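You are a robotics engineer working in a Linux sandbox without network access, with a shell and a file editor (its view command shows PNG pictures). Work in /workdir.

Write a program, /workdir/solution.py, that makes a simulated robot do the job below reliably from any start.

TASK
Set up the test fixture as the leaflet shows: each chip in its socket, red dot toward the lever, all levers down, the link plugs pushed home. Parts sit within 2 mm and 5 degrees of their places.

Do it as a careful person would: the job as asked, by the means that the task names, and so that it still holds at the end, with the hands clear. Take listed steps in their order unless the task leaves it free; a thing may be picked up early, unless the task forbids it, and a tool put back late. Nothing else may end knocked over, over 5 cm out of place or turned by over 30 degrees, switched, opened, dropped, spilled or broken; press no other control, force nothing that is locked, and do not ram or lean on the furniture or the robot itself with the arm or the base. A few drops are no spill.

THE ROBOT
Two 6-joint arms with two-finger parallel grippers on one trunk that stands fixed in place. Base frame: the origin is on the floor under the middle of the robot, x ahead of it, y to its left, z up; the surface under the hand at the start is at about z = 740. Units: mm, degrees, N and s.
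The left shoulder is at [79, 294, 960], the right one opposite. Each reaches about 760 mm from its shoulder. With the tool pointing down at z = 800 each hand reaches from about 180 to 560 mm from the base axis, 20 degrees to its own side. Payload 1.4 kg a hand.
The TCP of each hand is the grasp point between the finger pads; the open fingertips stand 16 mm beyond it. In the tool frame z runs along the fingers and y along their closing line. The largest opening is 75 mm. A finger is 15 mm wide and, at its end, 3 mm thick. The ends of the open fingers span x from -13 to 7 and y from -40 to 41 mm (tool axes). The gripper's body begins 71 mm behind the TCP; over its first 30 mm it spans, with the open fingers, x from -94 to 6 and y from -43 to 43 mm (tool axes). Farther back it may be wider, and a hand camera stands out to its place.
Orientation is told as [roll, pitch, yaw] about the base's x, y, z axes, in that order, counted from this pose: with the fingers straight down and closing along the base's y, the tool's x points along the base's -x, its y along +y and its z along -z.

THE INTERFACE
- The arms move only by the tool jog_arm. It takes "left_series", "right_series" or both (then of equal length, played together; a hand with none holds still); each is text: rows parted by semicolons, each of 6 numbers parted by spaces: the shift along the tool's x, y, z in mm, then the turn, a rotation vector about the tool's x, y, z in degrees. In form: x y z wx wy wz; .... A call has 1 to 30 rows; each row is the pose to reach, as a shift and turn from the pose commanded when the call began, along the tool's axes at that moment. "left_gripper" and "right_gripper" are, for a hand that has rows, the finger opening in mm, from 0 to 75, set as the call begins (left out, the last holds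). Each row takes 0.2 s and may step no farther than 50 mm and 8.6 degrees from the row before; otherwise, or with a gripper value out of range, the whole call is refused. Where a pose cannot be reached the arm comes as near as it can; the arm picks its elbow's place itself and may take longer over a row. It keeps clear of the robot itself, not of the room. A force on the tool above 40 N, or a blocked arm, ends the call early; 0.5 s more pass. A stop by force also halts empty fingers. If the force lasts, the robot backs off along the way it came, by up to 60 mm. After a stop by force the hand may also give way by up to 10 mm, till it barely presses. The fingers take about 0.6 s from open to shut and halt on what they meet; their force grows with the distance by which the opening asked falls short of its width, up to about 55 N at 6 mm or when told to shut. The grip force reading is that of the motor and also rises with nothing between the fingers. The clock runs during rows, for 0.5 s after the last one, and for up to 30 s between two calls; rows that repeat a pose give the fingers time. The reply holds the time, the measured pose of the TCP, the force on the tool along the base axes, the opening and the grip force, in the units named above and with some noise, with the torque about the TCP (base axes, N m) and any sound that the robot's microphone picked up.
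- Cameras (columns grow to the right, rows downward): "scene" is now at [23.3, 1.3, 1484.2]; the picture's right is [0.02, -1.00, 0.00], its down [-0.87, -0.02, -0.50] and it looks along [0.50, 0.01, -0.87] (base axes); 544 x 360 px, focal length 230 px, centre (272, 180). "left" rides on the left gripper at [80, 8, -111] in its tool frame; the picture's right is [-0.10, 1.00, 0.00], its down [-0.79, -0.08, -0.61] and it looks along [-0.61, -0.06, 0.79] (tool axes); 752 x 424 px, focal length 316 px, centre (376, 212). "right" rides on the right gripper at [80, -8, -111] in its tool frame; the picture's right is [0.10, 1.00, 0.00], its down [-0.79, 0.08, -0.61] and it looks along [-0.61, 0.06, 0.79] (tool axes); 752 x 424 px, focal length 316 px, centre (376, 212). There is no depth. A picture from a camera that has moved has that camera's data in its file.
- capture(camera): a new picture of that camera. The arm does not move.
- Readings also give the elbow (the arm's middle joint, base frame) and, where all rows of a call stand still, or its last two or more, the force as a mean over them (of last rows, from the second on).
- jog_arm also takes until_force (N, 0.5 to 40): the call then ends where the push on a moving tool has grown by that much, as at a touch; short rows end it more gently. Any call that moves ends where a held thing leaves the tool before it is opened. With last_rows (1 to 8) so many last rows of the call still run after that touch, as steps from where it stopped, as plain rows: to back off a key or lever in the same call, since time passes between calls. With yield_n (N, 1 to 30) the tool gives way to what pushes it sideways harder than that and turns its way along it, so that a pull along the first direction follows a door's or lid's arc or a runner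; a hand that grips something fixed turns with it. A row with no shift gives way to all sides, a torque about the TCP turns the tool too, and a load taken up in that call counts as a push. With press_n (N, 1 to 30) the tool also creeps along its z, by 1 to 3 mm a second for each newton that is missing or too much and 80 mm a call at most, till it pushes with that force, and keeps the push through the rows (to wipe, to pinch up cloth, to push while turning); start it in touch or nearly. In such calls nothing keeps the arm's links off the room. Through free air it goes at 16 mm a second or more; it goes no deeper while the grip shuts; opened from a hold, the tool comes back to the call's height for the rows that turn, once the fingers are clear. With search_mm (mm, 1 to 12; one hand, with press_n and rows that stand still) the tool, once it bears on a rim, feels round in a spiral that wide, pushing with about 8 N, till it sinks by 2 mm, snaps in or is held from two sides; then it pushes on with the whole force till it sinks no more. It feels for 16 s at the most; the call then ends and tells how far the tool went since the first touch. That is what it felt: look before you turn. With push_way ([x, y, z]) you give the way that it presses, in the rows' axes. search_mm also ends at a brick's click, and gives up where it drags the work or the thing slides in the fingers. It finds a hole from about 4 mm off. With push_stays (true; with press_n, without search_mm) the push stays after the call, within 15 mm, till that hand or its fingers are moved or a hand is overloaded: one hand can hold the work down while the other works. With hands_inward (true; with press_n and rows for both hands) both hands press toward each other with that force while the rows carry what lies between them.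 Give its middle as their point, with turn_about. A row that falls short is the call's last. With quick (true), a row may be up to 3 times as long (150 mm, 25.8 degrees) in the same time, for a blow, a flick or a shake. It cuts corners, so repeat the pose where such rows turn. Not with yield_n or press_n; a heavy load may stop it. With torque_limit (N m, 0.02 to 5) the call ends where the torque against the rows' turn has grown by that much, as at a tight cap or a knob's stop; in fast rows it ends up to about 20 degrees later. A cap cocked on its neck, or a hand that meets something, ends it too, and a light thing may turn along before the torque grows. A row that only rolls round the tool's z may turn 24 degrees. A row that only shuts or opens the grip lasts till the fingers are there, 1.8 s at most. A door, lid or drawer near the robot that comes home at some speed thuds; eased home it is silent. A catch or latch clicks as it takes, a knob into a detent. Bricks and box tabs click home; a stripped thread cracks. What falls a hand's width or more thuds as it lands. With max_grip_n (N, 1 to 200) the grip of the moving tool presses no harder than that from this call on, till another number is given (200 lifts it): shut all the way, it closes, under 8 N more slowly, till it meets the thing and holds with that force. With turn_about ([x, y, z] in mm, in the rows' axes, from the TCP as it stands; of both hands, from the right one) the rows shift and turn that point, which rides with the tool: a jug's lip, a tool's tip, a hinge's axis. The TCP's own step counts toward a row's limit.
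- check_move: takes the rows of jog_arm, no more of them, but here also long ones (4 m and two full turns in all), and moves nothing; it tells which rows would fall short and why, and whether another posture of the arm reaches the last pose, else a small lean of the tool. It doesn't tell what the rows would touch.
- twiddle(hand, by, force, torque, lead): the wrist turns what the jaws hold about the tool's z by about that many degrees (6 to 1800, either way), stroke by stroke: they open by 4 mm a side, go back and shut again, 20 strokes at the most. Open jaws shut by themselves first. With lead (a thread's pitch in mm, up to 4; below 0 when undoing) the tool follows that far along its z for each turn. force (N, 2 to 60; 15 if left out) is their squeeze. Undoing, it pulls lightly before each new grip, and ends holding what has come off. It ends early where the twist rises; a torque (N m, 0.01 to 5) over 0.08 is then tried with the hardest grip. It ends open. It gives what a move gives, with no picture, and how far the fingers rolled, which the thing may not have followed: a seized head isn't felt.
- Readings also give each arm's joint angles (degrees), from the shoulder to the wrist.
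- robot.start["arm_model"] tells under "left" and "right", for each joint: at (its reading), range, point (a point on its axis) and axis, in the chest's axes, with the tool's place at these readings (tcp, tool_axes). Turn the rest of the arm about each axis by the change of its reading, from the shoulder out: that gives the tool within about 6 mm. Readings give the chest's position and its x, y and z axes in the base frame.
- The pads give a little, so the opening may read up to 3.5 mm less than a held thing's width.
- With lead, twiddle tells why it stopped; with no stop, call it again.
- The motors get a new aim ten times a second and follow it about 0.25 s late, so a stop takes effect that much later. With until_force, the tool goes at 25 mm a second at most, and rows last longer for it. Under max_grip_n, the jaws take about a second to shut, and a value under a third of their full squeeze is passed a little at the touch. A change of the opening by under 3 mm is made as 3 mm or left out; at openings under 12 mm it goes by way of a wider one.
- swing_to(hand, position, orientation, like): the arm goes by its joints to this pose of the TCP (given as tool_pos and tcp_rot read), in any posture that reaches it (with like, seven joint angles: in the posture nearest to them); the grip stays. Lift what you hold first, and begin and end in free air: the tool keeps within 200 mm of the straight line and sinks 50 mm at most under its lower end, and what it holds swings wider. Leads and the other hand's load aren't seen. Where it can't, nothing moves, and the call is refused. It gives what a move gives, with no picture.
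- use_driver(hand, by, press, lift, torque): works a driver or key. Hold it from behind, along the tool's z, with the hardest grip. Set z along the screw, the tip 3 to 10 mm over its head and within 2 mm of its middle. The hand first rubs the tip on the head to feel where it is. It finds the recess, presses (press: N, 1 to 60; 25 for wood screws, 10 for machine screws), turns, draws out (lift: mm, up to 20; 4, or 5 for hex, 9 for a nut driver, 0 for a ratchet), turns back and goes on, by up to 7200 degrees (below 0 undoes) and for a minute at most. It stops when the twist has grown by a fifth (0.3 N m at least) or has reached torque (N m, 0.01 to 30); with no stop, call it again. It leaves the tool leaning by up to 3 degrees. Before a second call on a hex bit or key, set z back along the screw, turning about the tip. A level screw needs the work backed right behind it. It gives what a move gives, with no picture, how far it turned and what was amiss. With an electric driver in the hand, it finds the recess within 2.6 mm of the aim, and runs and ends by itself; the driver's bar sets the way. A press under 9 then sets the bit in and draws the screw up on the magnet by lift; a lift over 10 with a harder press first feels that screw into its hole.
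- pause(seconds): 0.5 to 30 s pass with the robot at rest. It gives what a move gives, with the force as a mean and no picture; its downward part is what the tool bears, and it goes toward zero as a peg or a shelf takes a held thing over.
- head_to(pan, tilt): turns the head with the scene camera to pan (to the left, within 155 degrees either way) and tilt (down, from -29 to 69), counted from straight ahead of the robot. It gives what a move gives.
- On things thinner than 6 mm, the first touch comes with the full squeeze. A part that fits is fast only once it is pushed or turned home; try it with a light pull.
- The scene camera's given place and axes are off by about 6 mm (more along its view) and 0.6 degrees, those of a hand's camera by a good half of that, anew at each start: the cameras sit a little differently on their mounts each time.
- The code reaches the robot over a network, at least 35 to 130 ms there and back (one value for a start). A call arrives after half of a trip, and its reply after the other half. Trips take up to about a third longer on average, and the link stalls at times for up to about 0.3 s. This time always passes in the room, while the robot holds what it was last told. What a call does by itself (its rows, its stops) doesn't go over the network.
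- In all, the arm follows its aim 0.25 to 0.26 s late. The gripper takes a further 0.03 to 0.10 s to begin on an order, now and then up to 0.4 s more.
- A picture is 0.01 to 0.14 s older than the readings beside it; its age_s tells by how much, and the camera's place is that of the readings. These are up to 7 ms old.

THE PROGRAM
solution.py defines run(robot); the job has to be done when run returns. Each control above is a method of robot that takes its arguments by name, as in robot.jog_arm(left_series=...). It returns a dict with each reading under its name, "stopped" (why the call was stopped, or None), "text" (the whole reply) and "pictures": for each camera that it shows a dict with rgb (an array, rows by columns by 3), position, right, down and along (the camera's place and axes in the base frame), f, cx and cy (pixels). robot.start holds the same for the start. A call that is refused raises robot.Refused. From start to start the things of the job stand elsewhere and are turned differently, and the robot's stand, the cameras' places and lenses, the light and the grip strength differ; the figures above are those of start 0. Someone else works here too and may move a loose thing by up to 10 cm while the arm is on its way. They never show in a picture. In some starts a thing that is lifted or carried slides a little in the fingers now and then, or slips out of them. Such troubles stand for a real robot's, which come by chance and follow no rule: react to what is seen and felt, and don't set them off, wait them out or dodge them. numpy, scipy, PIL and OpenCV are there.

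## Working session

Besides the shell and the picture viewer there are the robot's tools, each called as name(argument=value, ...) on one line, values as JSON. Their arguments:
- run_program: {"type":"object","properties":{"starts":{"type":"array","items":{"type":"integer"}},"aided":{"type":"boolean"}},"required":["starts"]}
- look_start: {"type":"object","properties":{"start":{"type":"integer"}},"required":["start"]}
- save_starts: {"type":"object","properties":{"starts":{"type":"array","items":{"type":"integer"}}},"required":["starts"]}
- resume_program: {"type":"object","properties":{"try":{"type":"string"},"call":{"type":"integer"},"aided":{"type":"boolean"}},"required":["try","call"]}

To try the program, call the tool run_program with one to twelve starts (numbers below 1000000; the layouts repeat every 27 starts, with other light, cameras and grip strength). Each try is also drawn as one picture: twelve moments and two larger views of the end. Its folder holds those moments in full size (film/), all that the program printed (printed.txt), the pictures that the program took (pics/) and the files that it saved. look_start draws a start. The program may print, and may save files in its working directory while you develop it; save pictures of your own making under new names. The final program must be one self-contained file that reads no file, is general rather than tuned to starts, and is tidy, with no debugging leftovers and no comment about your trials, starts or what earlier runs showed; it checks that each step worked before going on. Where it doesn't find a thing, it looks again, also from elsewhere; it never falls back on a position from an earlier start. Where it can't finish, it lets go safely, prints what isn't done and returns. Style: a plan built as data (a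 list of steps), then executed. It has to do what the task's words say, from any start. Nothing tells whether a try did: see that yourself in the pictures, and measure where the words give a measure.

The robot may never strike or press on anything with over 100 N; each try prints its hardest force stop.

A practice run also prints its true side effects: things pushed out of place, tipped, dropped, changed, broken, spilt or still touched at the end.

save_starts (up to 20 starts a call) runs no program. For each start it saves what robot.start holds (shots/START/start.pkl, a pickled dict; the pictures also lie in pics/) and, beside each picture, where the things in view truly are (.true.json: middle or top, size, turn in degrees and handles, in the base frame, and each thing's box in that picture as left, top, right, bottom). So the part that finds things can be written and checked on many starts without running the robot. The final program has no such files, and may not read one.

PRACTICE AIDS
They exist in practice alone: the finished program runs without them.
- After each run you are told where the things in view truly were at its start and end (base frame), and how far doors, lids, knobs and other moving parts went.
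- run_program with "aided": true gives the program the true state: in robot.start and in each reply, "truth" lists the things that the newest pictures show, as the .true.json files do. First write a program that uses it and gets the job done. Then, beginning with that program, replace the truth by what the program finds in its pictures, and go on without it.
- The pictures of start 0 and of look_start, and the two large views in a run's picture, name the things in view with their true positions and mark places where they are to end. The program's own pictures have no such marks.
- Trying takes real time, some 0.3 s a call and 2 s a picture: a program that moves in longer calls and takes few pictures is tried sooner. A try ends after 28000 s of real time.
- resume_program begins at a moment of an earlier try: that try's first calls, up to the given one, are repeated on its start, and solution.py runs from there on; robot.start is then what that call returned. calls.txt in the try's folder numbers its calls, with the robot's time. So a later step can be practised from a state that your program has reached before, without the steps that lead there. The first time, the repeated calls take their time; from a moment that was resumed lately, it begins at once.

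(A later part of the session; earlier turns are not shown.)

run_program(starts=[55,76,54,79], aided=true)

```text
start 55: the program ran to its end; ended at 188 s after 160 calls; force stops 0; side effects: none; picture: runs/024_start55/film.png
truly, at the start (base frame, mm): white chip middle [493.0, 313.0, 755.0], turned -92.0 degrees; purple chip middle [415.0, 363.0, 755.0], turned 88.0 degrees; grey chip middle [491.0, 265.0, 755.0], turned -92.0 degrees; purple chip middle [411.0, 268.0, 755.0], turned -92.0 degrees; white chip middle [413.0, 315.0, 755.0], turned 88.0 degrees; grey chip middle [495.0, 361.0, 755.0], turned -92.0 degrees; red link plug middle [629.0, 48.0, 746.0], turned -40.0 degrees; yellow link plug middle [528.0, -332.0, 746.0], turned -174.0 degrees; blue link plug middle [558.0, -190.0, 746.0], turned 27.0 degrees; white link plug middle [384.0, -103.0, 746.0], turned 159.0 degrees; socket six lever middle [454.0, -81.0, 801.0], turned to 0.0 degrees (shut 90.0, open 0.0); socket five lever middle [454.0, -31.0, 801.0], turned to 0.0 degrees (shut 90.0, open 0.0); socket four lever middle [454.0, 19.0, 801.0], turned to 0.0 degrees (shut 90.0, open 0.0); socket three lever middle [454.0, 69.0, 801.0], turned to 0.0 degrees (shut 90.0, open 0.0); socket two lever middle [454.0, 119.0, 801.0], turned to 0.0 degrees (shut 90.0, open 0.0); socket one lever middle [454.0, 169.0, 801.0], turned to 0.0 degrees (shut 90.0, open 0.0)
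truly, at the end (base frame, mm): white chip middle [493.0, 313.0, 755.0], turned -92.0 degrees; purple chip middle [415.0, 363.0, 755.0], turned 88.0 degrees; grey chip middle [491.0, 265.0, 755.0], turned -92.0 degrees; purple chip middle [411.0, 268.0, 755.0], turned -92.0 degrees; white chip middle [413.0, 315.0, 755.0], turned 88.0 degrees; grey chip middle [495.0, 361.0, 755.0], turned -92.0 degrees; red link plug middle [629.0, 48.0, 746.0], turned -40.0 degrees; yellow link plug middle [528.0, -332.0, 746.0], turned -174.0 degrees; blue link plug middle [558.0, -190.0, 746.0], turned 27.0 degrees; white link plug middle [384.0, -103.0, 746.0], turned 159.0 degrees; socket six lever middle [434.0, -81.0, 781.0], turned to 90.0 degrees (shut 90.0, open 0.0); socket five lever middle [454.0, -31.0, 801.0], turned to 0.0 degrees (shut 90.0, open 0.0); socket four lever middle [434.0, 19.0, 781.0], turned to 90.0 degrees (shut 90.0, open 0.0); socket three lever middle [434.0, 69.0, 781.0], turned to 90.0 degrees (shut 90.0, open 0.0); plug holder middle [490.0, -250.0, 751.0], turned -90.0 degrees; socket two lever middle [454.0, 119.0, 801.0], turned to 0.0 degrees (shut 90.0, open 0.0)
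truly, parts that move: socket six lever turns from 90 (shut) to 0 (open) degrees: 0 at the start, 0 to 90 on the way, 90 at the end; socket five lever turns from 90 (shut) to 0 (open) degrees: 0 at the start, 0 to 0 on the way, 0 at the end; socket four lever turns from 90 (shut) to 0 (open) degrees: 0 at the start, 0 to 90 on the way, 90 at the end; socket three lever turns from 90 (shut) to 0 (open) degrees: 0 at the start, 0 to 90 on the way, 90 at the end; socket two lever turns from 90 (shut) to 0 (open) degrees: 0 at the start, 0 to 0 on the way, 0 at the end; socket one lever turns from 90 (shut) to 0 (open) degrees: 0 at the start, 0 to 0 on the way, 0 at the end

start 76: the program ran to its end; ended at 199 s after 185 calls; force stops 0; side effects: none; picture: runs/024_start76/film.png
truly, at the start (base frame, mm): white chip middle [448.0, 255.0, 755.0], turned -96.0 degrees; purple chip middle [373.0, 311.0, 755.0], turned 84.0 degrees; grey chip middle [443.0, 207.0, 755.0], turned -96.0 degrees; purple chip middle [363.0, 215.0, 755.0], turned -96.0 degrees; white chip middle [368.0, 263.0, 755.0], turned 84.0 degrees; grey chip middle [452.0, 303.0, 755.0], turned -96.0 degrees; red link plug middle [622.0, -301.0, 746.0], turned 104.0 degrees; yellow link plug middle [644.0, -188.0, 746.0], turned 26.0 degrees; blue link plug middle [671.0, 0.0, 746.0], turned -98.0 degrees; white link plug middle [699.0, -422.0, 746.0], turned -168.0 degrees; chip rest middle [408.0, 259.0, 748.0], turned -96.0 degrees; socket one lever middle [454.0, 69.0, 801.0], turned to 0.0 degrees (shut 90.0, open 0.0); socket two lever middle [454.0, 19.0, 801.0], turned to 0.0 degrees (shut 90.0, open 0.0); socket three lever middle [454.0, -31.0, 801.0], turned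 to 0.0 degrees (shut 90.0, open 0.0); plug holder middle [490.0, -350.0, 751.0], turned -90.0 degrees; socket six lever middle [454.0, -181.0, 801.0], turned to 0.0 degrees (shut 90.0, open 0.0)
truly, at the end (base frame, mm): white chip middle [448.0, 255.0, 755.0], turned -96.0 degrees; purple chip middle [373.0, 311.0, 755.0], turned 84.0 degrees; grey chip middle [443.0, 207.0, 755.0], turned -96.0 degrees; purple chip middle [363.0, 215.0, 755.0], turned -96.0 degrees; white chip middle [368.0, 263.0, 755.0], turned 84.0 degrees; grey chip middle [452.0, 303.0, 755.0], turned -96.0 degrees; red link plug middle [622.0, -301.0, 746.0], turned 104.0 degrees; yellow link plug middle [644.0, -188.0, 746.0], turned 26.0 degrees; blue link plug middle [671.0, 0.0, 746.0], turned -98.0 degrees; white link plug middle [699.0, -422.0, 746.0], turned -168.0 degrees; socket six lever middle [434.0, -181.0, 781.0], turned to 90.0 degrees (shut 90.0, open 0.0); socket five lever middle [454.0, -131.0, 801.0], turned to 0.0 degrees (shut 90.0, open 0.0); socket four lever middle [434.0, -82.0, 781.0], turned to 90.0 degrees (shut 90.0, open 0.0); socket three lever middle [434.0, -31.0, 781.0], turned to 90.0 degrees (shut 90.0, open 0.0); plug holder middle [490.0, -350.0, 751.0], turned -90.0 degrees; socket two lever middle [454.0, 19.0, 801.0], turned to 0.0 degrees (shut 90.0, open 0.0)
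truly, parts that move: socket one lever turns from 90 (shut) to 0 (open) degrees: 0 at the start, 0 to 0 on the way, 0 at the end; socket two lever turns from 90 (shut) to 0 (open) degrees: 0 at the start, 0 to 0 on the way, 0 at the end; socket three lever turns from 90 (shut) to 0 (open) degrees: 0 at the start, 0 to 90 on the way, 90 at the end; socket six lever turns from 90 (shut) to 0 (open) degrees: 0 at the start, 0 to 90 on the way, 90 at the end; socket five lever turns from 90 (shut) to 0 (open) degrees: 0 at the start, 0 to 0 on the way, 0 at the end; socket four lever turns from 90 (shut) to 0 (open) degrees: 0 at the start, 0 to 90 on the way, 90 at the end

start 54: the program ran to its end; ended at 172 s after 153 calls; force stops 0; side effects: none; picture: runs/024_start54/film.png
truly, at the start (base frame, mm): white chip middle [497.0, 237.0, 755.0], turned -101.0 degrees; purple chip middle [428.0, 300.0, 755.0], turned 79.0 degrees; grey chip middle [488.0, 190.0, 755.0], turned -101.0 degrees; purple chip middle [409.0, 206.0, 755.0], turned -101.0 degrees; white chip middle [419.0, 253.0, 755.0], turned 79.0 degrees; grey chip middle [507.0, 285.0, 755.0], turned -101.0 degrees; red link plug middle [368.0, -70.0, 746.0], turned -13.0 degrees; yellow link plug middle [343.0, -196.0, 746.0], turned -134.0 degrees; white link plug middle [572.0, -446.0, 746.0], turned 28.0 degrees; socket four lever middle [454.0, -82.0, 801.0], turned to 0.0 degrees (shut 90.0, open 0.0); socket five lever middle [454.0, -131.0, 801.0], turned to 0.0 degrees (shut 90.0, open 0.0); socket three lever middle [454.0, -31.0, 801.0], turned to 0.0 degrees (shut 90.0, open 0.0); socket six lever middle [454.0, -181.0, 801.0], turned to 0.0 degrees (shut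 90.0, open 0.0); socket two lever middle [454.0, 19.0, 801.0], turned to 0.0 degrees (shut 90.0, open 0.0); socket one lever middle [454.0, 69.0, 801.0], turned to 0.0 degrees (shut 90.0, open 0.0); chip rest middle [458.0, 245.0, 748.0], turned -101.0 degrees
truly, at the end (base frame, mm): white chip middle [497.0, 237.0, 755.0], turned -101.0 degrees; purple chip middle [428.0, 300.0, 755.0], turned 79.0 degrees; grey chip middle [488.0, 190.0, 755.0], turned -101.0 degrees; purple chip middle [409.0, 206.0, 755.0], turned -101.0 degrees; white chip middle [419.0, 253.0, 755.0], turned 79.0 degrees; grey chip middle [507.0, 285.0, 755.0], turned -101.0 degrees; red link plug middle [368.0, -70.0, 746.0], turned -13.0 degrees; yellow link plug middle [343.0, -196.0, 746.0], turned -134.0 degrees; blue link plug middle [555.0, -257.0, 746.0], turned -84.0 degrees; white link plug middle [572.0, -446.0, 746.0], turned 28.0 degrees; socket six lever middle [434.0, -181.0, 781.0], turned to 90.0 degrees (shut 90.0, open 0.0); socket five lever middle [454.0, -131.0, 801.0], turned to 0.0 degrees (shut 90.0, open 0.0); socket four lever middle [434.0, -82.0, 781.0], turned to 90.0 degrees (shut 90.0, open 0.0); socket three lever middle [434.0, -31.0, 781.0], turned to 90.0 degrees (shut 90.0, open 0.0); plug holder middle [490.0, -350.0, 751.0], turned -90.0 degrees; socket two lever middle [454.0, 19.0, 801.0], turned to 0.0 degrees (shut 90.0, open 0.0)
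truly, parts that move: socket four lever turns from 90 (shut) to 0 (open) degrees: 0 at the start, 0 to 90 on the way, 90 at the end; socket five lever turns from 90 (shut) to 0 (open) degrees: 0 at the start, 0 to 0 on the way, 0 at the end; socket three lever turns from 90 (shut) to 0 (open) degrees: 0 at the start, 0 to 90 on the way, 90 at the end; socket six lever turns from 90 (shut) to 0 (open) degrees: 0 at the start, 0 to 90 on the way, 90 at the end; socket two lever turns from 90 (shut) to 0 (open) degrees: 0 at the start, 0 to 0 on the way, 0 at the end; socket one lever turns from 90 (shut) to 0 (open) degrees: 0 at the start, 0 to 0 on the way, 0 at the end

start 79: the program ran to its end; ended at 92 s after 448 calls; force stops 0; side effects: none; picture: runs/024_start79/film.png
truly, at the start (base frame, mm): white chip middle [191.0, 548.0, 755.0], turned -16.0 degrees; grey chip middle [237.0, 534.0, 755.0], turned -16.0 degrees; purple chip middle [214.0, 458.0, 755.0], turned -16.0 degrees; red link plug middle [324.0, 173.0, 746.0], turned 73.0 degrees; yellow link plug middle [663.0, 154.0, 747.0], turned -139.0 degrees; blue link plug middle [470.0, 431.0, 746.0], turned 122.0 degrees; white link plug middle [465.0, 85.0, 746.0], turned -106.0 degrees; socket one lever middle [273.0, 369.0, 801.0], turned to 0.0 degrees (shut 90.0, open 0.0); socket two lever middle [308.0, 334.0, 801.0], turned to 0.0 degrees (shut 90.0, open 0.0); socket three lever middle [343.0, 299.0, 801.0], turned to 0.0 degrees (shut 90.0, open 0.0); socket four lever middle [379.0, 263.0, 801.0], turned to 0.0 degrees (shut 90.0, open 0.0); chip rest middle [179.0, 510.0, 748.0], turned -16.0 degrees; socket five lever middle [414.0, 228.0, 801.0], turned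 to 0.0 degrees (shut 90.0, open 0.0); plug holder middle [651.0, 100.0, 751.0], turned -56.0 degrees
truly, at the end (base frame, mm): white chip middle [191.0, 548.0, 755.0], turned -16.0 degrees; grey chip middle [237.0, 534.0, 755.0], turned -16.0 degrees; purple chip middle [214.0, 458.0, 755.0], turned -16.0 degrees; red link plug middle [324.0, 173.0, 746.0], turned 73.0 degrees; yellow link plug middle [663.0, 154.0, 747.0], turned -139.0 degrees; blue link plug middle [470.0, 431.0, 746.0], turned 122.0 degrees; white link plug middle [465.0, 85.0, 746.0], turned -106.0 degrees; socket six lever middle [449.0, 193.0, 801.0], turned to 0.0 degrees (shut 90.0, open 0.0); socket five lever middle [414.0, 228.0, 801.0], turned to 0.0 degrees (shut 90.0, open 0.0); socket four lever middle [379.0, 263.0, 801.0], turned to 0.0 degrees (shut 90.0, open 0.0); socket three lever middle [343.0, 299.0, 801.0], turned to 0.0 degrees (shut 90.0, open 0.0); socket two lever middle [308.0, 334.0, 801.0], turned to 0.0 degrees (shut 90.0, open 0.0); socket one lever middle [273.0, 369.0, 801.0], turned to 0.0 degrees (shut 90.0, open 0.0); plug holder middle [651.0, 100.0, 751.0], turned -56.0 degrees; chip rest middle [179.0, 510.0, 748.0], turned -16.0 degrees; leaflet middle [689.0, 461.0, 873.0], turned -57.0 degrees
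truly, parts that move: socket one lever turns from 90 (shut) to 0 (open) degrees: 0 at the start, 0 to 0 on the way, 0 at the end; socket two lever turns from 90 (shut) to 0 (open) degrees: 0 at the start, 0 to 0 on the way, 0 at the end; socket three lever turns from 90 (shut) to 0 (open) degrees: 0 at the start, 0 to 0 on the way, 0 at the end; socket four lever turns from 90 (shut) to 0 (open) degrees: 0 at the start, 0 to 0 on the way, 0 at the end; socket five lever turns from 90 (shut) to 0 (open) degrees: 0 at the start, 0 to 0 on the way, 0 at the end; socket six lever turns from 90 (shut) to 0 (open) degrees: 0 at the start, 0 to 0 on the way, 0 at the end
```

```bash
cd /workdir && cat src/30_vision.py src/35_shapes.py src/37_things.py
```

```text
# ---------------------------------------------------------------- fitting outlines to pictures
# An outline is an array of rows: a point, the edge's direction (the inside lies to its left), and
# the change of colour from the outside to the inside.

class View:
    """A picture and its camera's pose. cover lists convex bodies that hide part of it; glow tells
    by how many pixels bright areas spread into dark ones at full contrast."""

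    def __init__(self, picture, camera, cover=(), glow=.8):
        self.rgb = picture['rgb'].astype(np.float32)
        self.soft = cv2.GaussianBlur(self.rgb, (0, 0), .6)
        self.f, self.centre = picture['f'], np.array([picture['cx'] - .5, picture['cy'] - .5])
        self.camera, self.glow = camera, glow
        self.open = np.zeros(self.rgb.shape[:2], np.uint8)
        self.open[4:-4, 4:-4] = 1
        for corners in cover:
            self.hide(corners)

    def hide(self, corners):
        hull = cv2.convexHull(np.clip(np.rint(self.pixels(corners)), -9999, 9999).astype(np.int32))
        cv2.fillConvexPoly(self.open, hull, 0)
        cv2.polylines(self.open, [hull], True, 0, 5)

    def project(self, Q):
        return Q[..., :2] / np.maximum(Q[..., 2:], 1.) * self.f + self.centre

    def pixels(self, points):
        return self.project(carry(inv(self.camera), points))

    def on_level(self, pixels, z):
        """Where the rays of these pixels come down to height z."""
        pixels = np.asarray(pixels, float)
        rays = np.concatenate([(pixels - self.centre) / self.f, np.ones(pixels.shape[:-1] + (1,))], -1)
        rays = rays @ self.camera[:3, :3].T
        return self.camera[:3, 3] + rays * (z - self.camera[2, 3]) / np.minimum(rays[..., 2:], -1e-3)

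    def sees(self, points):
        return nearest(self.open, self.pixels(points)) > 0

    def colour(self, points):
        """Median colour of those points that are in sight, or None."""
        seen = self.sees(points)
        return np.median(nearest(self.soft, self.pixels(points)[seen]), 0) if seen.any() else None

    def edges(self, X, outline):
        """Pixels and inward normals of an outline at the pose(s) X."""
        M = inv(self.camera) @ X
        at = self.project(carry(M, outline[:, :3]))
        along = unit(self.project(carry(M, outline[:, :3] + .1 * outline[:, 3:6])) - at)
        return at, along[..., ::-1] * [1, -1]


def nearest(image, pixels):
    at = np.clip(np.rint(pixels), 0, [image.shape[1] - 1, image.shape[0] - 1]).astype(int)
    return image[at[..., 1], at[..., 0]]


def blobs(mask, least):
    """Pixel lists of a mask's connected parts, the largest first."""
    count, labels, stats, _ = cv2.connectedComponentsWithStats(mask.astype(np.uint8))
    found = []
    for k in 1 + np.argsort(-stats[1:, 4]):
        x, y, w, h, area = stats[k]
        if area >= least:
            found.append(np.argwhere(labels[y:y + h, x:x + w] == k)[:, ::-1] + [x, y])
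    return found


def sample(image, pixels):
    grid = pixels.astype(np.float32).reshape(len(pixels), -1, 2)
    return cv2.remap(image, grid, None, cv2.INTER_LINEAR, borderMode=cv2.BORDER_REPLICATE).reshape(
        pixels.shape[:-1] + image.shape[2:])


def edge(a, b, change, step=3., trim=1.):
    a, b = np.array(a, float), np.array(b, float)
    length = norm(b - a)
    count = max(1, round((length - 2 * trim) / step))
    at = trim + (np.arange(count) + .5) * (length - 2 * trim) / count
    return np.c_[a + at[:, None] * unit(b - a), np.tile(np.r_[unit(b - a), unit(np.array(change, float))], (count, 1))]


def rectangle(x, y, z, half_x, half_y, change, step=3., trim=1., sides=(0, 1, 2, 3)):
    c = [(x + i * half_x, y + j * half_y, z) for i, j in ((-1, -1), (1, -1), (1, 1), (-1, 1), (-1, -1))]
    return np.vstack([edge(c[k], c[k + 1], change, step, trim) for k in sides])


def circle(x, y, z, radius, change, count=8):
    a = np.arange(count) * 2 * np.pi / count
    return np.c_[x + radius * np.cos(a), y + radius * np.sin(a), np.full(count, z), -np.sin(a), np.cos(a), 0 * a,
                 np.tile(unit(np.array(change, float)), (count, 1))]


def box(low, high):
    return np.array([(x, y, z) for x in (low[0], high[0]) for y in (low[1], high[1]) for z in (low[2], high[2])], float)


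def behind(eye, points, boxes):
    """Which points are hidden from the eye by any of the boxes (each a low and a high corner)."""
    way = points - eye
    way = np.where(abs(way) < 1e-9, 1e-9, way)
    crossings = (np.array(boxes, float)[:, :, None] - eye) / way
    enter, leave = crossings.min(1).max(2), crossings.max(1).min(2)
    return ((enter < leave) & (enter < 1 - .6 / norm(way, axis=1)) & (leave > 0)).any(0)


def in_sight(view, shape, X):
    """The part of a shape's outline that the view shows; a shape maps an eye's place to an outline."""
    outline = shape((inv(X) @ view.camera)[:3, 3])
    return outline[view.sees(carry(X, outline[:, :3]))]


def grid(*ranges):
    """All combinations of (reach, step) ranges about zero."""
    axes = [np.arange(-round(reach / step), round(reach / step) + 1) * step for reach, step in ranges]
    return np.stack(np.meshgrid(*axes, indexing='ij'), -1).reshape(-1, len(axes))


def match(view, outline, poses, blur, limit=30.):
    """How well the picture's edges agree with an outline at each of many poses."""
    image = cv2.GaussianBlur(view.rgb, (0, 0), blur)
    slopes = np.dstack([cv2.Sobel(image, -1, 1, 0), cv2.Sobel(image, -1, 0, 1)]) * (blur / 3.2) * view.open[..., None]
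    scores = []
    for some in np.array_split(poses, 1 + len(poses) * len(outline) // 200000):
        at, inward = view.edges(some, outline)
        slope = np.einsum('pnkc,nc->pnk', nearest(slopes, at).reshape(at.shape[:2] + (2, 3)), outline[:, 6:9])
        scores.append(np.clip((slope * inward).sum(-1), -limit, limit).mean(1))
    return np.concatenate(scores)


def trace(view, X, outline, reach, adapt=False):
    """For each row the strongest fitting edge within reach pixels: its place, normal, weight and
    contrast. With adapt, the change of colour is taken from the picture itself."""
    at, inward = view.edges(X, outline)
    steps = np.arange(-reach - 1, reach + 1.01, .5)
    strip = (at[:, None, None] + steps[:, None, None] * inward[:, None, None]
             + np.array([-1, 0, 1.])[:, None] * (inward[:, ::-1] * [1, -1])[:, None, None])
    profile, change = sample(view.soft, strip).mean(2), outline[:, 6:9]
    if adapt:
        change = unit(profile[:, -3:].mean(1) - profile[:, :3].mean(1) + 20 * change)
    slope = np.einsum('nsc,nc->ns', profile[:, 2:] - profile[:, :-2], change)
    middle, steps = slope[:, 1:-1], steps[2:-2]
    peaks = (middle >= slope[:, :-2]) & (middle > slope[:, 2:]) & (middle > 4)
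    merit = np.where(peaks, middle * np.exp(-.5 * (steps / (.7 * reach)) ** 2), 0)
    best, rows = merit.argmax(1), np.arange(len(outline))
    a, b, c = slope[rows, best], slope[rows, best + 1], slope[rows, best + 2]
    found = merit[rows, best] > 0
    outside, inside = (profile[rows, np.clip(best + 2 + k, 0, len(steps) + 3)] for k in (-3, 3))
    shares = np.maximum((inside - outside) * change, 1e-3)
    contrast = (shares * (inside - outside) / (inside + outside + 1)).sum(1) / shares.sum(1)
    off = found * (steps[best] + .25 * (a - c) / np.minimum(a - 2 * b + c, -1e-6) + view.glow * contrast)
    return at + off[:, None] * inward, inward, found * np.minimum(b / 20, 1), contrast


class Fit:
    """A shape fitted to views, beginning at start. It is expected at the pose guess, give or take
    doubt (three shifts, three turns) along the axes of the frame about. Gives the pose, the share
    and the number of outline rows that agree, and what the pictures tell in that frame. The edges
    of a small thing count for less, and may stand against any background."""

    def __init__(self, views, shape, guess, doubt, about=None, start=None, reaches=(8, 6, 4, 3, 2), small=True):
        about = guess if about is None else about
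        local = inv(about) @ guess
        change = np.eye(4) if start is None else inv(about) @ start @ inv(local)
        prior = 1 / np.array(doubt, float) ** 2
        self.pose, self.share, self.count, self.information = guess, 0., 0, np.zeros((6, 6))
        for reach in reaches:
            X = about @ change @ local
            outlines = [(view, in_sight(view, shape, X)) for view in views]
            traces = [(view, rows[:, :3], *trace(view, X, rows, reach, small and reach < 3)) for view, rows in outlines if len(rows) >= 8]
            if not traces:
                return
            for _ in range(4):
                miss, J, weight, contrast = map(np.concatenate, zip(*(self.misses(about, change @ local, *each) for each in traces)))
                W = weight / (1 + (miss / (.4 * reach)) ** 2) ** 2 / (2. if small else .7) ** 2
                information = J.T @ (J * W[:, None])
                step = -np.linalg.solve(information + np.diag(prior), J.T @ (W * miss) + prior * parts(change))
                change = pose(step[:3], step[3:]) @ change
        agree = (weight > .3) & (abs(miss) < 1)
        self.pose, self.share, self.count, self.information = about @ change @ local, agree.mean(), agree.sum(), information
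        self.glow = views[0].glow + (W * miss * contrast).sum() / ((W * contrast ** 2).sum() + 30)

    @staticmethod
    def misses(about, X, view, points, target, inward, weight, contrast):
        seen, P = inv(view.camera) @ about, carry(X, points)
        Q = carry(seen, P)
        pull = np.c_[inward, -(inward * Q[:, :2]).sum(1) / Q[:, 2]] * view.f / Q[:, 2:] @ seen[:3, :3]
        return ((view.project(Q) - target) * inward).sum(1), np.c_[pull, np.radians(np.cross(P, pull))], weight, contrast


# ---------------------------------------------------------------- shapes
# Fixture frame: the middle of the board's top, x from the levers to the jacks, y along the row.

BOARD = 773.6
STATIONS = 125. - 50 * np.arange(6)
SOCKET_X, SOCKET_TOP, JACK_X, WALL_X, WALL_Y = -25.6, 11., 55., 85., 160.
PADS = {0: (1, 0, .2), 2: (1, .6, .3), 3: (.3, .1, 1), 5: (1, .6, 1)}
BASE = (-WALL_X, -WALL_Y, TABLE - BOARD), (WALL_X, WALL_Y, 0)       # a box: its low and its high corner
SOCKETS = [((-60.5, y - 11, 0), (4.2, y + 11, SOCKET_TOP - .3)) for y in STATIONS]
BRIGHTER, DARKER = (1, 1, 1), (-1, -1, -1)


def board_features():
    rows = []
    for k, y in enumerate(STATIONS):
        if k in PADS:
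            rows.append(rectangle(JACK_X, y, 0, 11.3, 20.2, PADS[k], 3, 2))
        rows += [circle(JACK_X, y + side * 9.5, .4, 2.3, DARKER) for side in (-1, 1)]
        rows.append(rectangle(-71, y + 4.5, 0, 5.2, 6.8, (1, .4, 1), 3, 1.5))
        rows.append(rectangle(-28.15, y, SOCKET_TOP, 32.7, 11.3, BRIGHTER, 4, 2))
    return np.vstack(rows)


BOARD_FEATURES = board_features()


def fixture_shape(eye, boxes=SOCKETS):
    """boxes: what stands on the board."""
    faces_eye = eye[1] < -156, eye[0] > 81, eye[1] > 156, eye[0] < -81
    outline = np.vstack([BOARD_FEATURES] + [rectangle(0, 0, -1.6 * shown, 81, 156, (-.5, 0, -1) if k == 1 else (-1, -.5, -1), 5, 12, [k])
                                            for k, shown in enumerate(faces_eye)])
    return outline[~behind(eye, outline[:, :3], boxes)]


# Tool frame; y counts from the finger's pad.
FINGER_EDGE = np.array([(-43.47, 1.9, -26.79), (-28.33, .89, -9.8), (-17.98, .18, 1.57), (-5.29, .12, 15.36), (5.01, .18, 15.59),
                        (5.98, 2.54, 15.39), (5.85, 7.48, -11.72), (6.01, 14.59, -29.02), (5.96, 21.96, -46.45)])
FINGER_SLICES = ((15.6, -5.3, 2.6), (-11.7, -30, 7.5), (-38, -60, 18), (-47, -95, 23), (-63, -95, 23))     # z, rear x, thickness
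BODY = box((-94, -44, -125), (7, 44, -62))
CAMERA = box((-12.5, -12.5, -25), (12.5, 12.5, 0))


def finger_outline(opening):
    rows = []
    for side in (1, -1):
        corners = (FINGER_EDGE + [0, opening / 2, 0]) * [1, side, 1]
        corners = corners[::-side]
        rows += [edge(a, b, DARKER, 2.5, .15 * norm(b - a)) for a, b in zip(corners, corners[1:])]
    return np.vstack(rows)


def gripper_parts(opening):
    """Convex parts of the fingers and the gripper's body."""
    return [np.array([(x, side * (opening / 2 + y), z) for z, rear, thick in pair for x in (rear, 6) for y in (0, thick)])
            for pair in zip(FINGER_SLICES, FINGER_SLICES[1:]) for side in (1, -1)] + [BODY]


# Chip frame: the middle of its top, the red dot toward -x.
CHIP_LENGTH, CHIP_WIDTH, CHIP_HEIGHT, DOT_X = 50.7, 15.4, 8., -18.7
CHIP_LOOKS = {'white': ((1, .5, .5), (0, -.3, -1), (0, -1, -1)),      # colour change at the rim, the lid and the dot
              'purple': ((1, -.3, .3), (.5, 1, -.2), (1, 0, -.7)),
              'grey': ((1, .1, .1), (1, 1, 1), (1, -.5, -.5))}


def chip_shape(colour):
    rim, lid, dot = CHIP_LOOKS[colour]
    a, b = CHIP_LENGTH / 2, CHIP_WIDTH / 2
    top = np.vstack([rectangle(0, 0, 0, a, b, rim, 2.5, 1, (0, 2)), rectangle(0, 0, .35, 6.3, 5.8, lid, 2),
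                     circle(DOT_X, 0, 0, 2.9, dot, 12)])

    def shape(eye):
        far, near = -2.8 * (eye[0] > a), -2.8 * (eye[0] < -a)
        return np.vstack([top, edge((a, -b, far), (a, b, far), rim, 1.5), edge((-a, b, near), (-a, 2, near), rim, 1.5),
                          edge((-a, -2, near), (-a, -b, near), rim, 1.5)])
    return shape


# Plug frame: the middle of the face with the pins, which point along -z and stand apart in y.
PLUG_THICK, PLUG_WIDE, PLUG_TALL, PIN_LENGTH, PIN_Y, ROUNDING = 13., 30., 26., 16., 9.5, 2.5
PLUG_LOOKS = {'red': (1, -.6, -.6), 'yellow': (1, .4, -1), 'blue': (-1, -.6, 1), 'white': (1, .6, .3)}


def plug_shape(colour):
    middle = np.array([0, 0, PLUG_TALL / 2])
    core = np.array([PLUG_THICK, PLUG_WIDE, PLUG_TALL]) / 2 - ROUNDING

    def rim(a, b, radius, side, eye, change, step):
        """The edge in sight of a rod from a to b, on one side of it."""
        outward = side * unit(np.cross(b - a, eye - (a + b) / 2))
        return outward, edge(*(np.array([a, b])[::side] + radius * outward), change, step, .3)

    def shape(eye):
        body, pins = [], []
        for axis in range(3):
            along = np.eye(3)[axis] * core
            for corner in box(-core, core)[box(-core, core)[:, axis] > 0] - along:
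                for side in (1, -1):
                    outward, rows = rim(middle + corner - along, middle + corner + along, ROUNDING, side, eye, PLUG_LOOKS[colour], 2)
                    if (outward * corner > -1e-6).all():
                        body.append(rows)
        for y in (-PIN_Y, PIN_Y):
            pins += [rim(np.array([0, y, -1.]), np.array([0, y, -13.]), 1.8, side, eye, (1, .5, .3), 2)[1] for side in (1, -1)]
        body, pins = np.vstack(body), np.vstack(pins)
        return np.vstack([body[~behind(eye, body[:, :3], [((-2.5, y - 2.5, -PIN_LENGTH), (2.5, y + 2.5, 0)) for y in (-PIN_Y, PIN_Y)])],
                          pins[~behind(eye, pins[:, :3], [(middle - core - ROUNDING, middle + core + ROUNDING)])]])
    return shape


# ---------------------------------------------------------------- the loose parts
# Each kind lists its grasps as tool poses in its own frame, with a cost and a finger opening.

def patch(xs, ys, z=0.):
    return np.array([(x, y, z) for x in xs for y in ys], float)


TIP = np.array([.5, 0, 15.6])       # the middle of the fingertips' ends
PAD = np.array([-1.5, 0, 9.5])      # the middle of what the pads touch of a plug


def pointing(pitch=0., yaw=0., lean=0.):
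    """A tool orientation; a pitch below zero points the fingers ahead."""
    return spin(2, yaw) @ spin(0, lean) @ spin(1, pitch) @ DOWN


def slope(X):
    """Degrees by which a frame's z leans from the vertical."""
    return np.degrees(np.arccos(np.clip(X[2, 2], -1, 1)))


class Chip:
    kind, bounds, width = 'chip', ((-25.5, -8, -CHIP_HEIGHT), (25.5, 8, 0)), CHIP_WIDTH
    flat, levels = np.eye(4), (TABLE + CHIP_HEIGHT, TABLE + 19)     # on the table, on the chip rest
    stock, likely = {'white': 2, 'purple': 2, 'grey': 2}, (-55, 290, TABLE - BOARD)
    hover, squeeze, care, turn_doubt = 9, 10, .7, 3
    grasps = np.array([shift(z=-4.3 - pitch / 22) @ pointing(pitch, yaw) @ shift(*-TIP) for yaw in (0, 180) for pitch in (0, -10, -20, -28, -36)])
    grasp_costs, openings, final = np.tile([.3, 0, .3, .9, 2.2], 2), np.full(10, 27), np.ones(10, bool)

    def __init__(self, colour, X):
        self.colour, self.pose, self.shape = colour, X, chip_shape(colour)
        self.home = None

    @staticmethod
    def colour_at(view, X):
        body, lid, dot = (view.colour(carry(X, points)) for points in (
            patch((-12, -9, 10, 13, 16, 19, 22), (-4, 0, 4)), patch((-3, 0, 3), (-3, 0, 3)), patch((DOT_X - 1, DOT_X + 1), (-1, 1))))
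        if body is None or lid is None or dot is None:
            return None
        if body[0] + body[2] > 2.17 * body[1]:
            return 'purple'
        gold = lid[0] / body[0] - lid[2] / body[2]
        return 'white' if (body[0] / dot[0] - .83) / .17 + (gold - .1) / .12 > 0 else 'grey'

    @staticmethod
    def spot(view, colours, height=TABLE + 15):
        """The chips of these colours that a view shows at about that height, found by their red dots."""
        r, g, b = np.moveaxis(view.soft + 8, 2, 0)
        found = []
        for blob in blobs((r > 1.45 * g) & (r > 1.4 * b) & (r > 90) & (view.open > 0), 3):
            dot = view.on_level(blob, height)
            if not (1.5 < np.ptp(dot, axis=0).max() < 11 and norm(dot[0] - view.camera[:3, 3]) < 420):
                continue
            poses = shift(*dot.mean(0)) @ spin(2, np.arange(0, 360, 3.)) @ shift(-DOT_X)
            scores = [match(view, chip_shape(colour)((0, 0, 1)), poses, 1.2) for colour in CHIP_LOOKS]
            colour, X = list(CHIP_LOOKS)[np.argmax(np.max(scores, 1))], poses[np.max(scores, 0).argmax()]
            for tilt in (1, 1, 12):
                fit = Fit([view], chip_shape(colour), X, (8, 8, 8, tilt, tilt, 4), reaches=(4, 3, 2, 2))
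                before, colour, X = colour, Chip.colour_at(view, fit.pose), fit.pose
                if colour is None or colour == before and fit.share > .85:
                    break
            note('chip', colour, fit.share, fit.count, X[:3, 3], heading(X))  #dev
            if colour in colours and fit.share > .7 and fit.count > 55:
                found.append(Chip(colour, X))
        return found


LYING = shift(-PLUG_TALL / 2) @ spin(1, 90)         # a plug on its side, about its body's middle, pins toward -x


def plug_grasps():
    """Across the plug's width, also somewhat askew, or along it with one finger between the pins.
    Only one is final: with any other the hand could not hold the plug upright over its jack."""
    rows = []
    for pitch in (30, 22, 12, 0, -12, -22, -30, -36, -41, -46):
        for yaw in (0, 14, -14, 28, -28, 90, 102, 78):
            along = yaw > 45
            opening = {0: 41, 14: 45, 28: 48}.get(abs(yaw), 38)
            for flip in (0, 180) if pitch < -20 or not along else ():
                for lean in (0, 12, -12):
                    final = pitch == 30 and yaw == flip == lean == 0
                    G = shift(4 * final) @ pointing(pitch, yaw + flip, lean) @ shift(*-(np.array([3, 0, 14]) if along else PAD))
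                    lowest = carry(G, patch((-5.3, 6), (-opening / 2, opening / 2), TIP[2]))[:, 2].min()
                    cost = .04 * abs(abs(yaw) - 90 * along) + 2.5 * along + .1 * abs(lean) + (pitch / 40) ** 2
                    rows.append((inv(LYING) @ shift(z=(4.5 if along else 2) - PLUG_THICK / 2 - lowest) @ G, cost, opening, final))
    return map(np.array, zip(*rows))


class Plug:
    kind, bounds, width = 'plug', ((-6.5, -15, -PIN_LENGTH), (6.5, 15, PLUG_TALL)), PLUG_WIDE
    flat, levels = LYING, (TABLE + PLUG_THICK / 2,)
    stock, likely = dict.fromkeys(PLUG_LOOKS, 1), (-40, -250, TABLE - BOARD)
    hover, squeeze, care, turn_doubt = 16, 40, 1.2, .5
    grasps, grasp_costs, openings, final = plug_grasps()

    def __init__(self, colour, X):
        self.colour, self.pose, self.shape = colour, X, plug_shape(colour)
        self.home, self.inspected = None, False

    @staticmethod
    def masks(rgb):
        r, g, b = np.moveaxis(rgb + 8, -1, 0)
        return {'red': (r > 1.5 * g) & (r > 1.5 * b), 'yellow': (r > 1.4 * b) & (g > 1.25 * b) & (r > g),
                'blue': (b > 2.1 * r) & (b > 1.35 * g), 'white': (np.minimum(r, b) > .85 * np.maximum(r, b)) & (r > 150) & (g < 1.15 * r)}

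    @staticmethod
    def spot(view, colours, height=TABLE + PLUG_THICK / 2):
        """The plugs of these colours that a view shows lying at about that height."""
        places = grid((400, 2), (400, 2)).reshape(401, 401, 2) + view.on_level(view.centre, height)[:2]
        places = np.dstack([places, np.full((401, 401), height + 1.5)])
        pixels = view.pixels(places)
        clear = (nearest(view.open, pixels) > 0) & (norm(places - view.camera[:3, 3], axis=2) < 420)
        masks, found = Plug.masks(sample(view.soft, pixels)), []
        tries = grid((6, 3), (6, 3), (177, 6))
        for colour in colours:
            mask, shape, fits = (masks[colour] & clear).astype(np.float32), plug_shape(colour), []
            merit = cv2.blur(mask, (11, 11)) - 1.5 * cv2.blur(mask, (35, 35))
            for _ in range(4):
                v, u = np.unravel_index(merit.argmax(), merit.shape)
                if merit[v, u] < .25:
                    break
                cv2.circle(merit, (int(u), int(v)), 14, -1, -1)
                poses = shift(*places[v, u, :2], height) @ pose(tries * [1, 1, 0], tries * [0, 0, 1]) @ LYING
                scores = np.zeros(len(poses))
                for yaw in np.arange(-165, 180, 30):
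                    some = abs(tries[:, 2] - yaw) <= 15
                    eye = (inv(level(*places[v, u], yaw) @ LYING) @ view.camera)[:3, 3]
                    scores[some] = match(view, shape(eye), poses[some], 1.5)
                for _ in range(3):
                    X = poses[scores.argmax()]
                    scores[abs(wrap(tries[:, 2] - tries[scores.argmax(), 2])) < 40] = -99
                    fit = Fit([view], shape, X, (6, 6, 3, 3, 3, 6), X @ inv(LYING), reaches=(5, 4, 3, 2))
                    inner = view.colour(carry(fit.pose, patch((-3, 3), (-9, 0, 9), 13)))
                    if inner is not None and Plug.masks(inner)[colour]:
                        fits.append(fit)
            best = max(fits, key=lambda fit: fit.share * fit.count, default=None)
            if best: note('plug', colour, best.share, best.count, (best.pose @ inv(LYING))[:3, 3], heading(best.pose @ inv(LYING)))  #dev
            if best and best.share > .68 and best.count > 40:
                found.append(Plug(colour, best.pose))
        return found


def lying(thing):
    """The thing's frame that is level while it lies flat."""
    return thing.pose @ inv(thing.flat)
```

```bash
cd /workdir && cat src/40_arm.py 
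```

```text
# ---------------------------------------------------------------- one arm with its camera

FRICTION_BAND = np.array([.2, .65, .2, .2, .2, 0])      # how far each joint trails its command
STIFFNESS = np.array([1.3, 1.2, 1.3, .175, .175, .175])     # N m for each degree that a joint is held back
ERROR_DOUBT = np.r_[12, 12, 12, 2.5, 2.5, 2.5, [3.5] * 6, .2, .3, .8, 1.]
PARKED = np.array([-25., -5, 100, 70, 90, 0])
JOINT_SETS = np.array([[m >> k & 1 for k in range(5)] + [1] for m in range(32)], bool)


class Trouble(Exception):
    """Something did not work out."""


class Missing(Trouble):
    """A thing is nowhere to be seen."""


def camera_of(picture):
    u, _, vt = np.linalg.svd(np.c_[picture['right'], picture['down'], picture['along']])
    camera = shift(*picture['position'])
    camera[:3, :3] = u @ vt
    return camera


class Arm:
    """Moves a soft arm whose readings are off: a model of that error is learnt from the fixture."""

    def __init__(self, robot, side):
        self.robot, self.side, self.s = robot, side, SIDES[side]
        self.read(robot.start)
        self.mount = inv(self.reading) @ camera_of(robot.start['pictures'][side])
        self.sent, self.aim, self.way = self.q.copy(), self.q.copy(), np.zeros(6)
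        self.error, self.hub, self.sightings = np.zeros(len(ERROR_DOUBT)), shift(500, 0, BOARD), []
        self.touch_up = np.eye(4)       # what the latest picture adds to the model
        self.lost_track, self.glow = False, .8
        self.load = self.grasp = self.hold = None       # what the hand holds, by which grasp, and its pose in the tool frame

    def read(self, reply):
        self.reading = shift(*reply[self.side + '_tool_pos'])
        self.reading[:3, :3] = Rotation.from_euler('xyz', reply[self.side + '_tcp_rot'], degrees=True).as_matrix()
        self.reading = self.reading @ DOWN
        q = np.delete(reply[self.side + '_joint angles'], 2)
        places = forward(self.s, q + np.r_[np.zeros((1, 6)), .01 * np.eye(6)])[:, :3, 3]
        J = (places[1:] - places[0]).T / .01
        self.q = q + np.linalg.solve(J.T @ J + np.eye(6), J.T @ (self.reading[:3, 3] - places[0]))
        self.opening = reply[self.side + '_grip_width']
        self.force = np.array(reply[self.side + '_ft_force'])  #dev
        self.heard = str(reply.get('heard'))

    # ---- where the hand truly is

    def base(self, error):
        return self.hub @ pose(error[:3], error[3:6]) @ inv(self.hub)

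    def bend(self, q, error):
        return error[6:12] + np.r_[0, error[12:], 0] * gravity_torques(self.s, q)

    def model(self, q, error):
        return self.base(error) @ forward(self.s, q + self.bend(q, error))

    def pose_at(self, q):
        return self.touch_up @ self.model(q, self.error)

    @property
    def pose(self):
        return self.pose_at(self.q)

    @property
    def parked(self):
        return abs(self.q - PARKED).max() < 5

    def bearing(self, point):
        """The direction in which a point lies from the shoulder."""
        return np.degrees(np.arctan2(point[1] + 300 * self.s, point[0] - 60))

    def joints_for(self, G):
        true = q = backward(self.s, inv(self.touch_up @ self.base(self.error)) @ G)
        for _ in range(3):
            q = true - self.bend(q, self.error)
        return np.where(true[..., 2:3] > np.degrees(BEND) + 3, q, LOWEST - 9)

    def reaches(self, G, room):
        return joint_room(self.joints_for(G)) >= room

    def learn(self, G, information):
        """Take in that the TCP is truly at G, as far as the information (tool axes) goes."""
        doubt = inv(information + 1e-6 * np.eye(6)) + np.diag([.8, .8, .8, .15, .15, .15]) ** 2
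        near = [k for k, seen in enumerate(self.sightings) if abs(seen[0] - self.q).max() < 3]
        if len(near) > 1:
            del self.sightings[near[0]]
        self.sightings.append((self.q.copy(), inv(G), np.linalg.cholesky(inv(doubt)).T))
        q, there, weight = map(np.array, zip(*self.sightings))

        def misses(scaled):
            miss = np.einsum('nij,nj->ni', weight, parts(there @ self.model(q, scaled * ERROR_DOUBT)))
            return np.r_[(miss / (1 + (miss ** 2).sum(1, keepdims=True) / 40) ** .25).ravel(), scaled]

        self.error = least_squares(misses, self.error / ERROR_DOUBT, method='lm', xtol=1e-4).x * ERROR_DOUBT

    # ---- pictures

    def view(self, covered=True):
        picture = self.robot.capture(camera=self.side)['pictures'][self.side]
        keep('view', self.side, picture, self.pose, self.mount, self.opening, self.q, self.glow)  #dev
        cover = [carry(self.pose, part) for part in gripper_parts(self.opening)] if covered else ()
        return View(picture, self.pose @ self.mount, cover, self.glow if covered else 0)

    def find_mount(self):
        """Measure where the camera sits from the outline of the open fingers."""
        view, outline, G = self.view(False), finger_outline(self.opening), self.pose
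        poses = G @ pose(grid(*[(10, 1.25)] * 3))
        fit = Fit([view], lambda eye: outline, G, (3, 3, 3, .3, .3, .3), view.camera,
                  poses[match(view, outline, poses, 2.5).argmax()], (5, 4, 3, 2), False)
        note('mount', self.side, fit.share, parts(inv(fit.pose) @ G))  #dev
        if fit.share > .55:
            self.mount = inv(fit.pose) @ view.camera
        return fit.share > .55

    # ---- motion

    def order(self, control, **arguments):
        try:
            reply = control(**arguments)
        except self.robot.Refused as refusal:
            raise Trouble(f'the {self.side} arm refused: {refusal}')
        self.read(reply)
        if reply['stopped'] or 'out of reach' in reply['text']:
            self.sent, self.aim, self.lost_track = self.q.copy(), self.q.copy(), True
            raise Trouble(f'the {self.side} arm was stopped: {reply["stopped"] or "it cannot get there"}')

    def swing(self, q):
        """Go through free air to a posture; this also fixes the pose that later rows count from."""
        G = forward(self.s, q)
        self.order(self.robot.swing_to, hand=self.side, position=G[:3, 3].tolist(), like=np.insert(q, 2, 0).tolist(),
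                   orientation=Rotation.from_matrix((G @ DOWN)[:3, :3]).as_euler('xyz', degrees=True).tolist())
        self.sent, self.aim, self.touch_up, self.lost_track = q.copy(), q.copy(), np.eye(4), False

    def regain(self):
        """When the pose that the rows count from is unsure: lift the hand and fix that pose anew."""
        with suppress(Trouble):
            self.jog(np.outer(np.arange(1, 11) * 7, np.r_[self.reading[2, :3], 0, 0, 0]))
        self.swing(np.clip(self.q, LOWEST + 8, HIGHEST - 8))

    def send(self, aims, grip=None, squeeze=200):
        """Play joint aims. The last rows rock the wrist roll: the robot's own solver skips steps
        that are too small, and this keeps it working till it has converged."""
        aims = np.clip(np.array(aims + aims[-1:] * 2), LOWEST - 1, HIGHEST + 1)
        rows = aims.copy()
        rocked = min(4, len(rows))
        rows[-rocked:, 5] += .35 + .7 * (-1.) ** np.arange(rocked, 0, -1)
        steps, last = [], self.sent
        for row in rows:
            d = np.diff(parts(inv(forward(self.s, last)) @ forward(self.s, np.linspace(last, row, 9))), axis=0)
            count = 1 + int(8 * max(norm(d[:, :3], axis=1).max() / 42, norm(d[:, 3:], axis=1).max() / 7.2))
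            steps += list(np.linspace(last, row, count + 1)[1:])
            last = row
        extra = {} if grip is None else {self.side + '_gripper': float(grip), 'max_grip_n': squeeze}
        while steps:
            rows = parts(inv(forward(self.s, self.sent)) @ forward(self.s, np.array(steps[:30])))
            count = int(np.cumprod(norm(rows[:, 3:], axis=1) < 100).sum())
            count = count if count == len(steps) else max(1, min(count, len(steps) - 4))
            self.jog(rows[:count], **extra)
            self.sent, self.aim, steps, extra = steps[count - 1], aims[-1], steps[count:], {}

    def jog(self, rows, **options):
        series = '; '.join(' '.join(f'{v:.4f}' for v in row) for row in rows)
        self.order(self.robot.jog_arm, **{self.side + '_series': series}, **options)

    def follow(self, postures, **grip):
        """Pass through postures, leading each joint by its friction band."""
        if joint_room(postures[-1]) < -1.5 or joint_room(postures).min() < -4:
            raise Trouble(f'the {self.side} arm cannot reach that far')
        aims, last = [], self.q
        for q in postures:
            self.way = np.where(abs(q - last) > .04, np.sign(q - last), self.way)
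            aims.append(q + self.way * FRICTION_BAND)
            last = q
        self.send(aims, **grip)
        if abs(self.q - last).max() > 10:
            self.lost_track = True
            raise Trouble(f'the {self.side} arm has not followed')

    def glide(self, G, speed=12., **grip):
        """Straight to G at so many mm a row."""
        d = parts(inv(self.pose) @ G)
        self.follow(self.joints_for(between(self.pose, G, 1 + int(max(norm(d[:3]) / speed, norm(d[3:]) / 4)))), **grip)

    def settle(self, X, at=np.eye(4), within=.6, tries=6, weights=(1, 1, 1, .5, .5, .7)):
        """Bring the frame at (in the tool's) to X. Joints move in little jerks, so each try uses
        as few of them as it can."""
        weights = np.array(weights, float)
        for attempt in range(tries + 1):
            here = self.pose @ at
            miss = np.r_[X[:3, 3] - here[:3, 3], parts(X @ inv(here))[3:]] * weights
            if attempt == tries or norm(miss[:3]) < within and norm(miss[3:]) < within:
                note('  settled', attempt, miss / weights)  #dev
                return norm(miss[:3]) < within
            moved = self.pose_at(self.q + .01 * np.eye(6)) @ at
            J = (np.c_[moved[:, :3, 3] - here[:3, 3], parts(moved @ inv(here))[:, 3:]] * weights).T / .01
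            steps = np.array([np.linalg.lstsq(J * used, miss, rcond=None)[0] for used in JOINT_SETS])
            cost = ((steps @ J.T - miss) ** 2 + JOINT_SETS * np.array([.3, .4, .8, .5, .15, 0]) ** 2 + .5 * steps ** 2).sum(1)
            self.shove(steps[cost.argmin()])

    def shove(self, step, rows=2):
        """Turn the joints by a little; those that stay keep the aims at which they came to rest."""
        moving = abs(step) > .03
        aim = np.where(np.sign(step) == self.way, self.aim + step, self.q + step + .8 * np.sign(step) * FRICTION_BAND)
        aim[5] = self.aim[5] + .7 * step[5]
        self.way = np.where(moving, np.sign(step), self.way)
        self.send([np.where(moving, aim - step * max(0, 1 - (k + 2) / rows), self.aim) for k in range(rows)])

    def nudge(self, way, rows=3):
        """Shift the tool by a few mm (base axes)."""
        here, there = self.joints_for(np.array([self.pose, shift(*way) @ self.pose]))
        if abs(there - here).max() > 15:
            raise Trouble(f'the {self.side} arm cannot reach that far')
        self.shove(there - here, rows)

    def lean(self, G, force, point, rows=4, rub=np.zeros((0, 3))):
        """Press with a force (N, base axes) at a point of the tool that is held back at G: each
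        joint is sent beyond its place by as much as its share of the force demands. Then keep
        that up while going through the shifts of rub."""
        q = self.joints_for(pose(np.r_[np.zeros((1, 3)), rub]) @ G)
        if abs(q - self.q).max() > 15:
            raise Trouble(f'the {self.side} arm cannot bear on that place')
        places = carry(self.pose_at(q[0] + np.r_[np.zeros((1, 6)), .01 * np.eye(6)]), [point])[:, 0]
        aims = q + (places[1:] - places[0]) @ force / np.radians(.01) / 1000 / STIFFNESS
        self.send([*np.linspace(self.aim, aims[0], rows + 1)[1:], *(aims[1:] + np.sign(np.diff(q, axis=0)) * FRICTION_BAND)])

    def grip(self, opening, squeeze=200, rows=4):
        self.jog(np.zeros((rows, 6)), **{self.side + '_gripper': float(opening), 'max_grip_n': squeeze})
```

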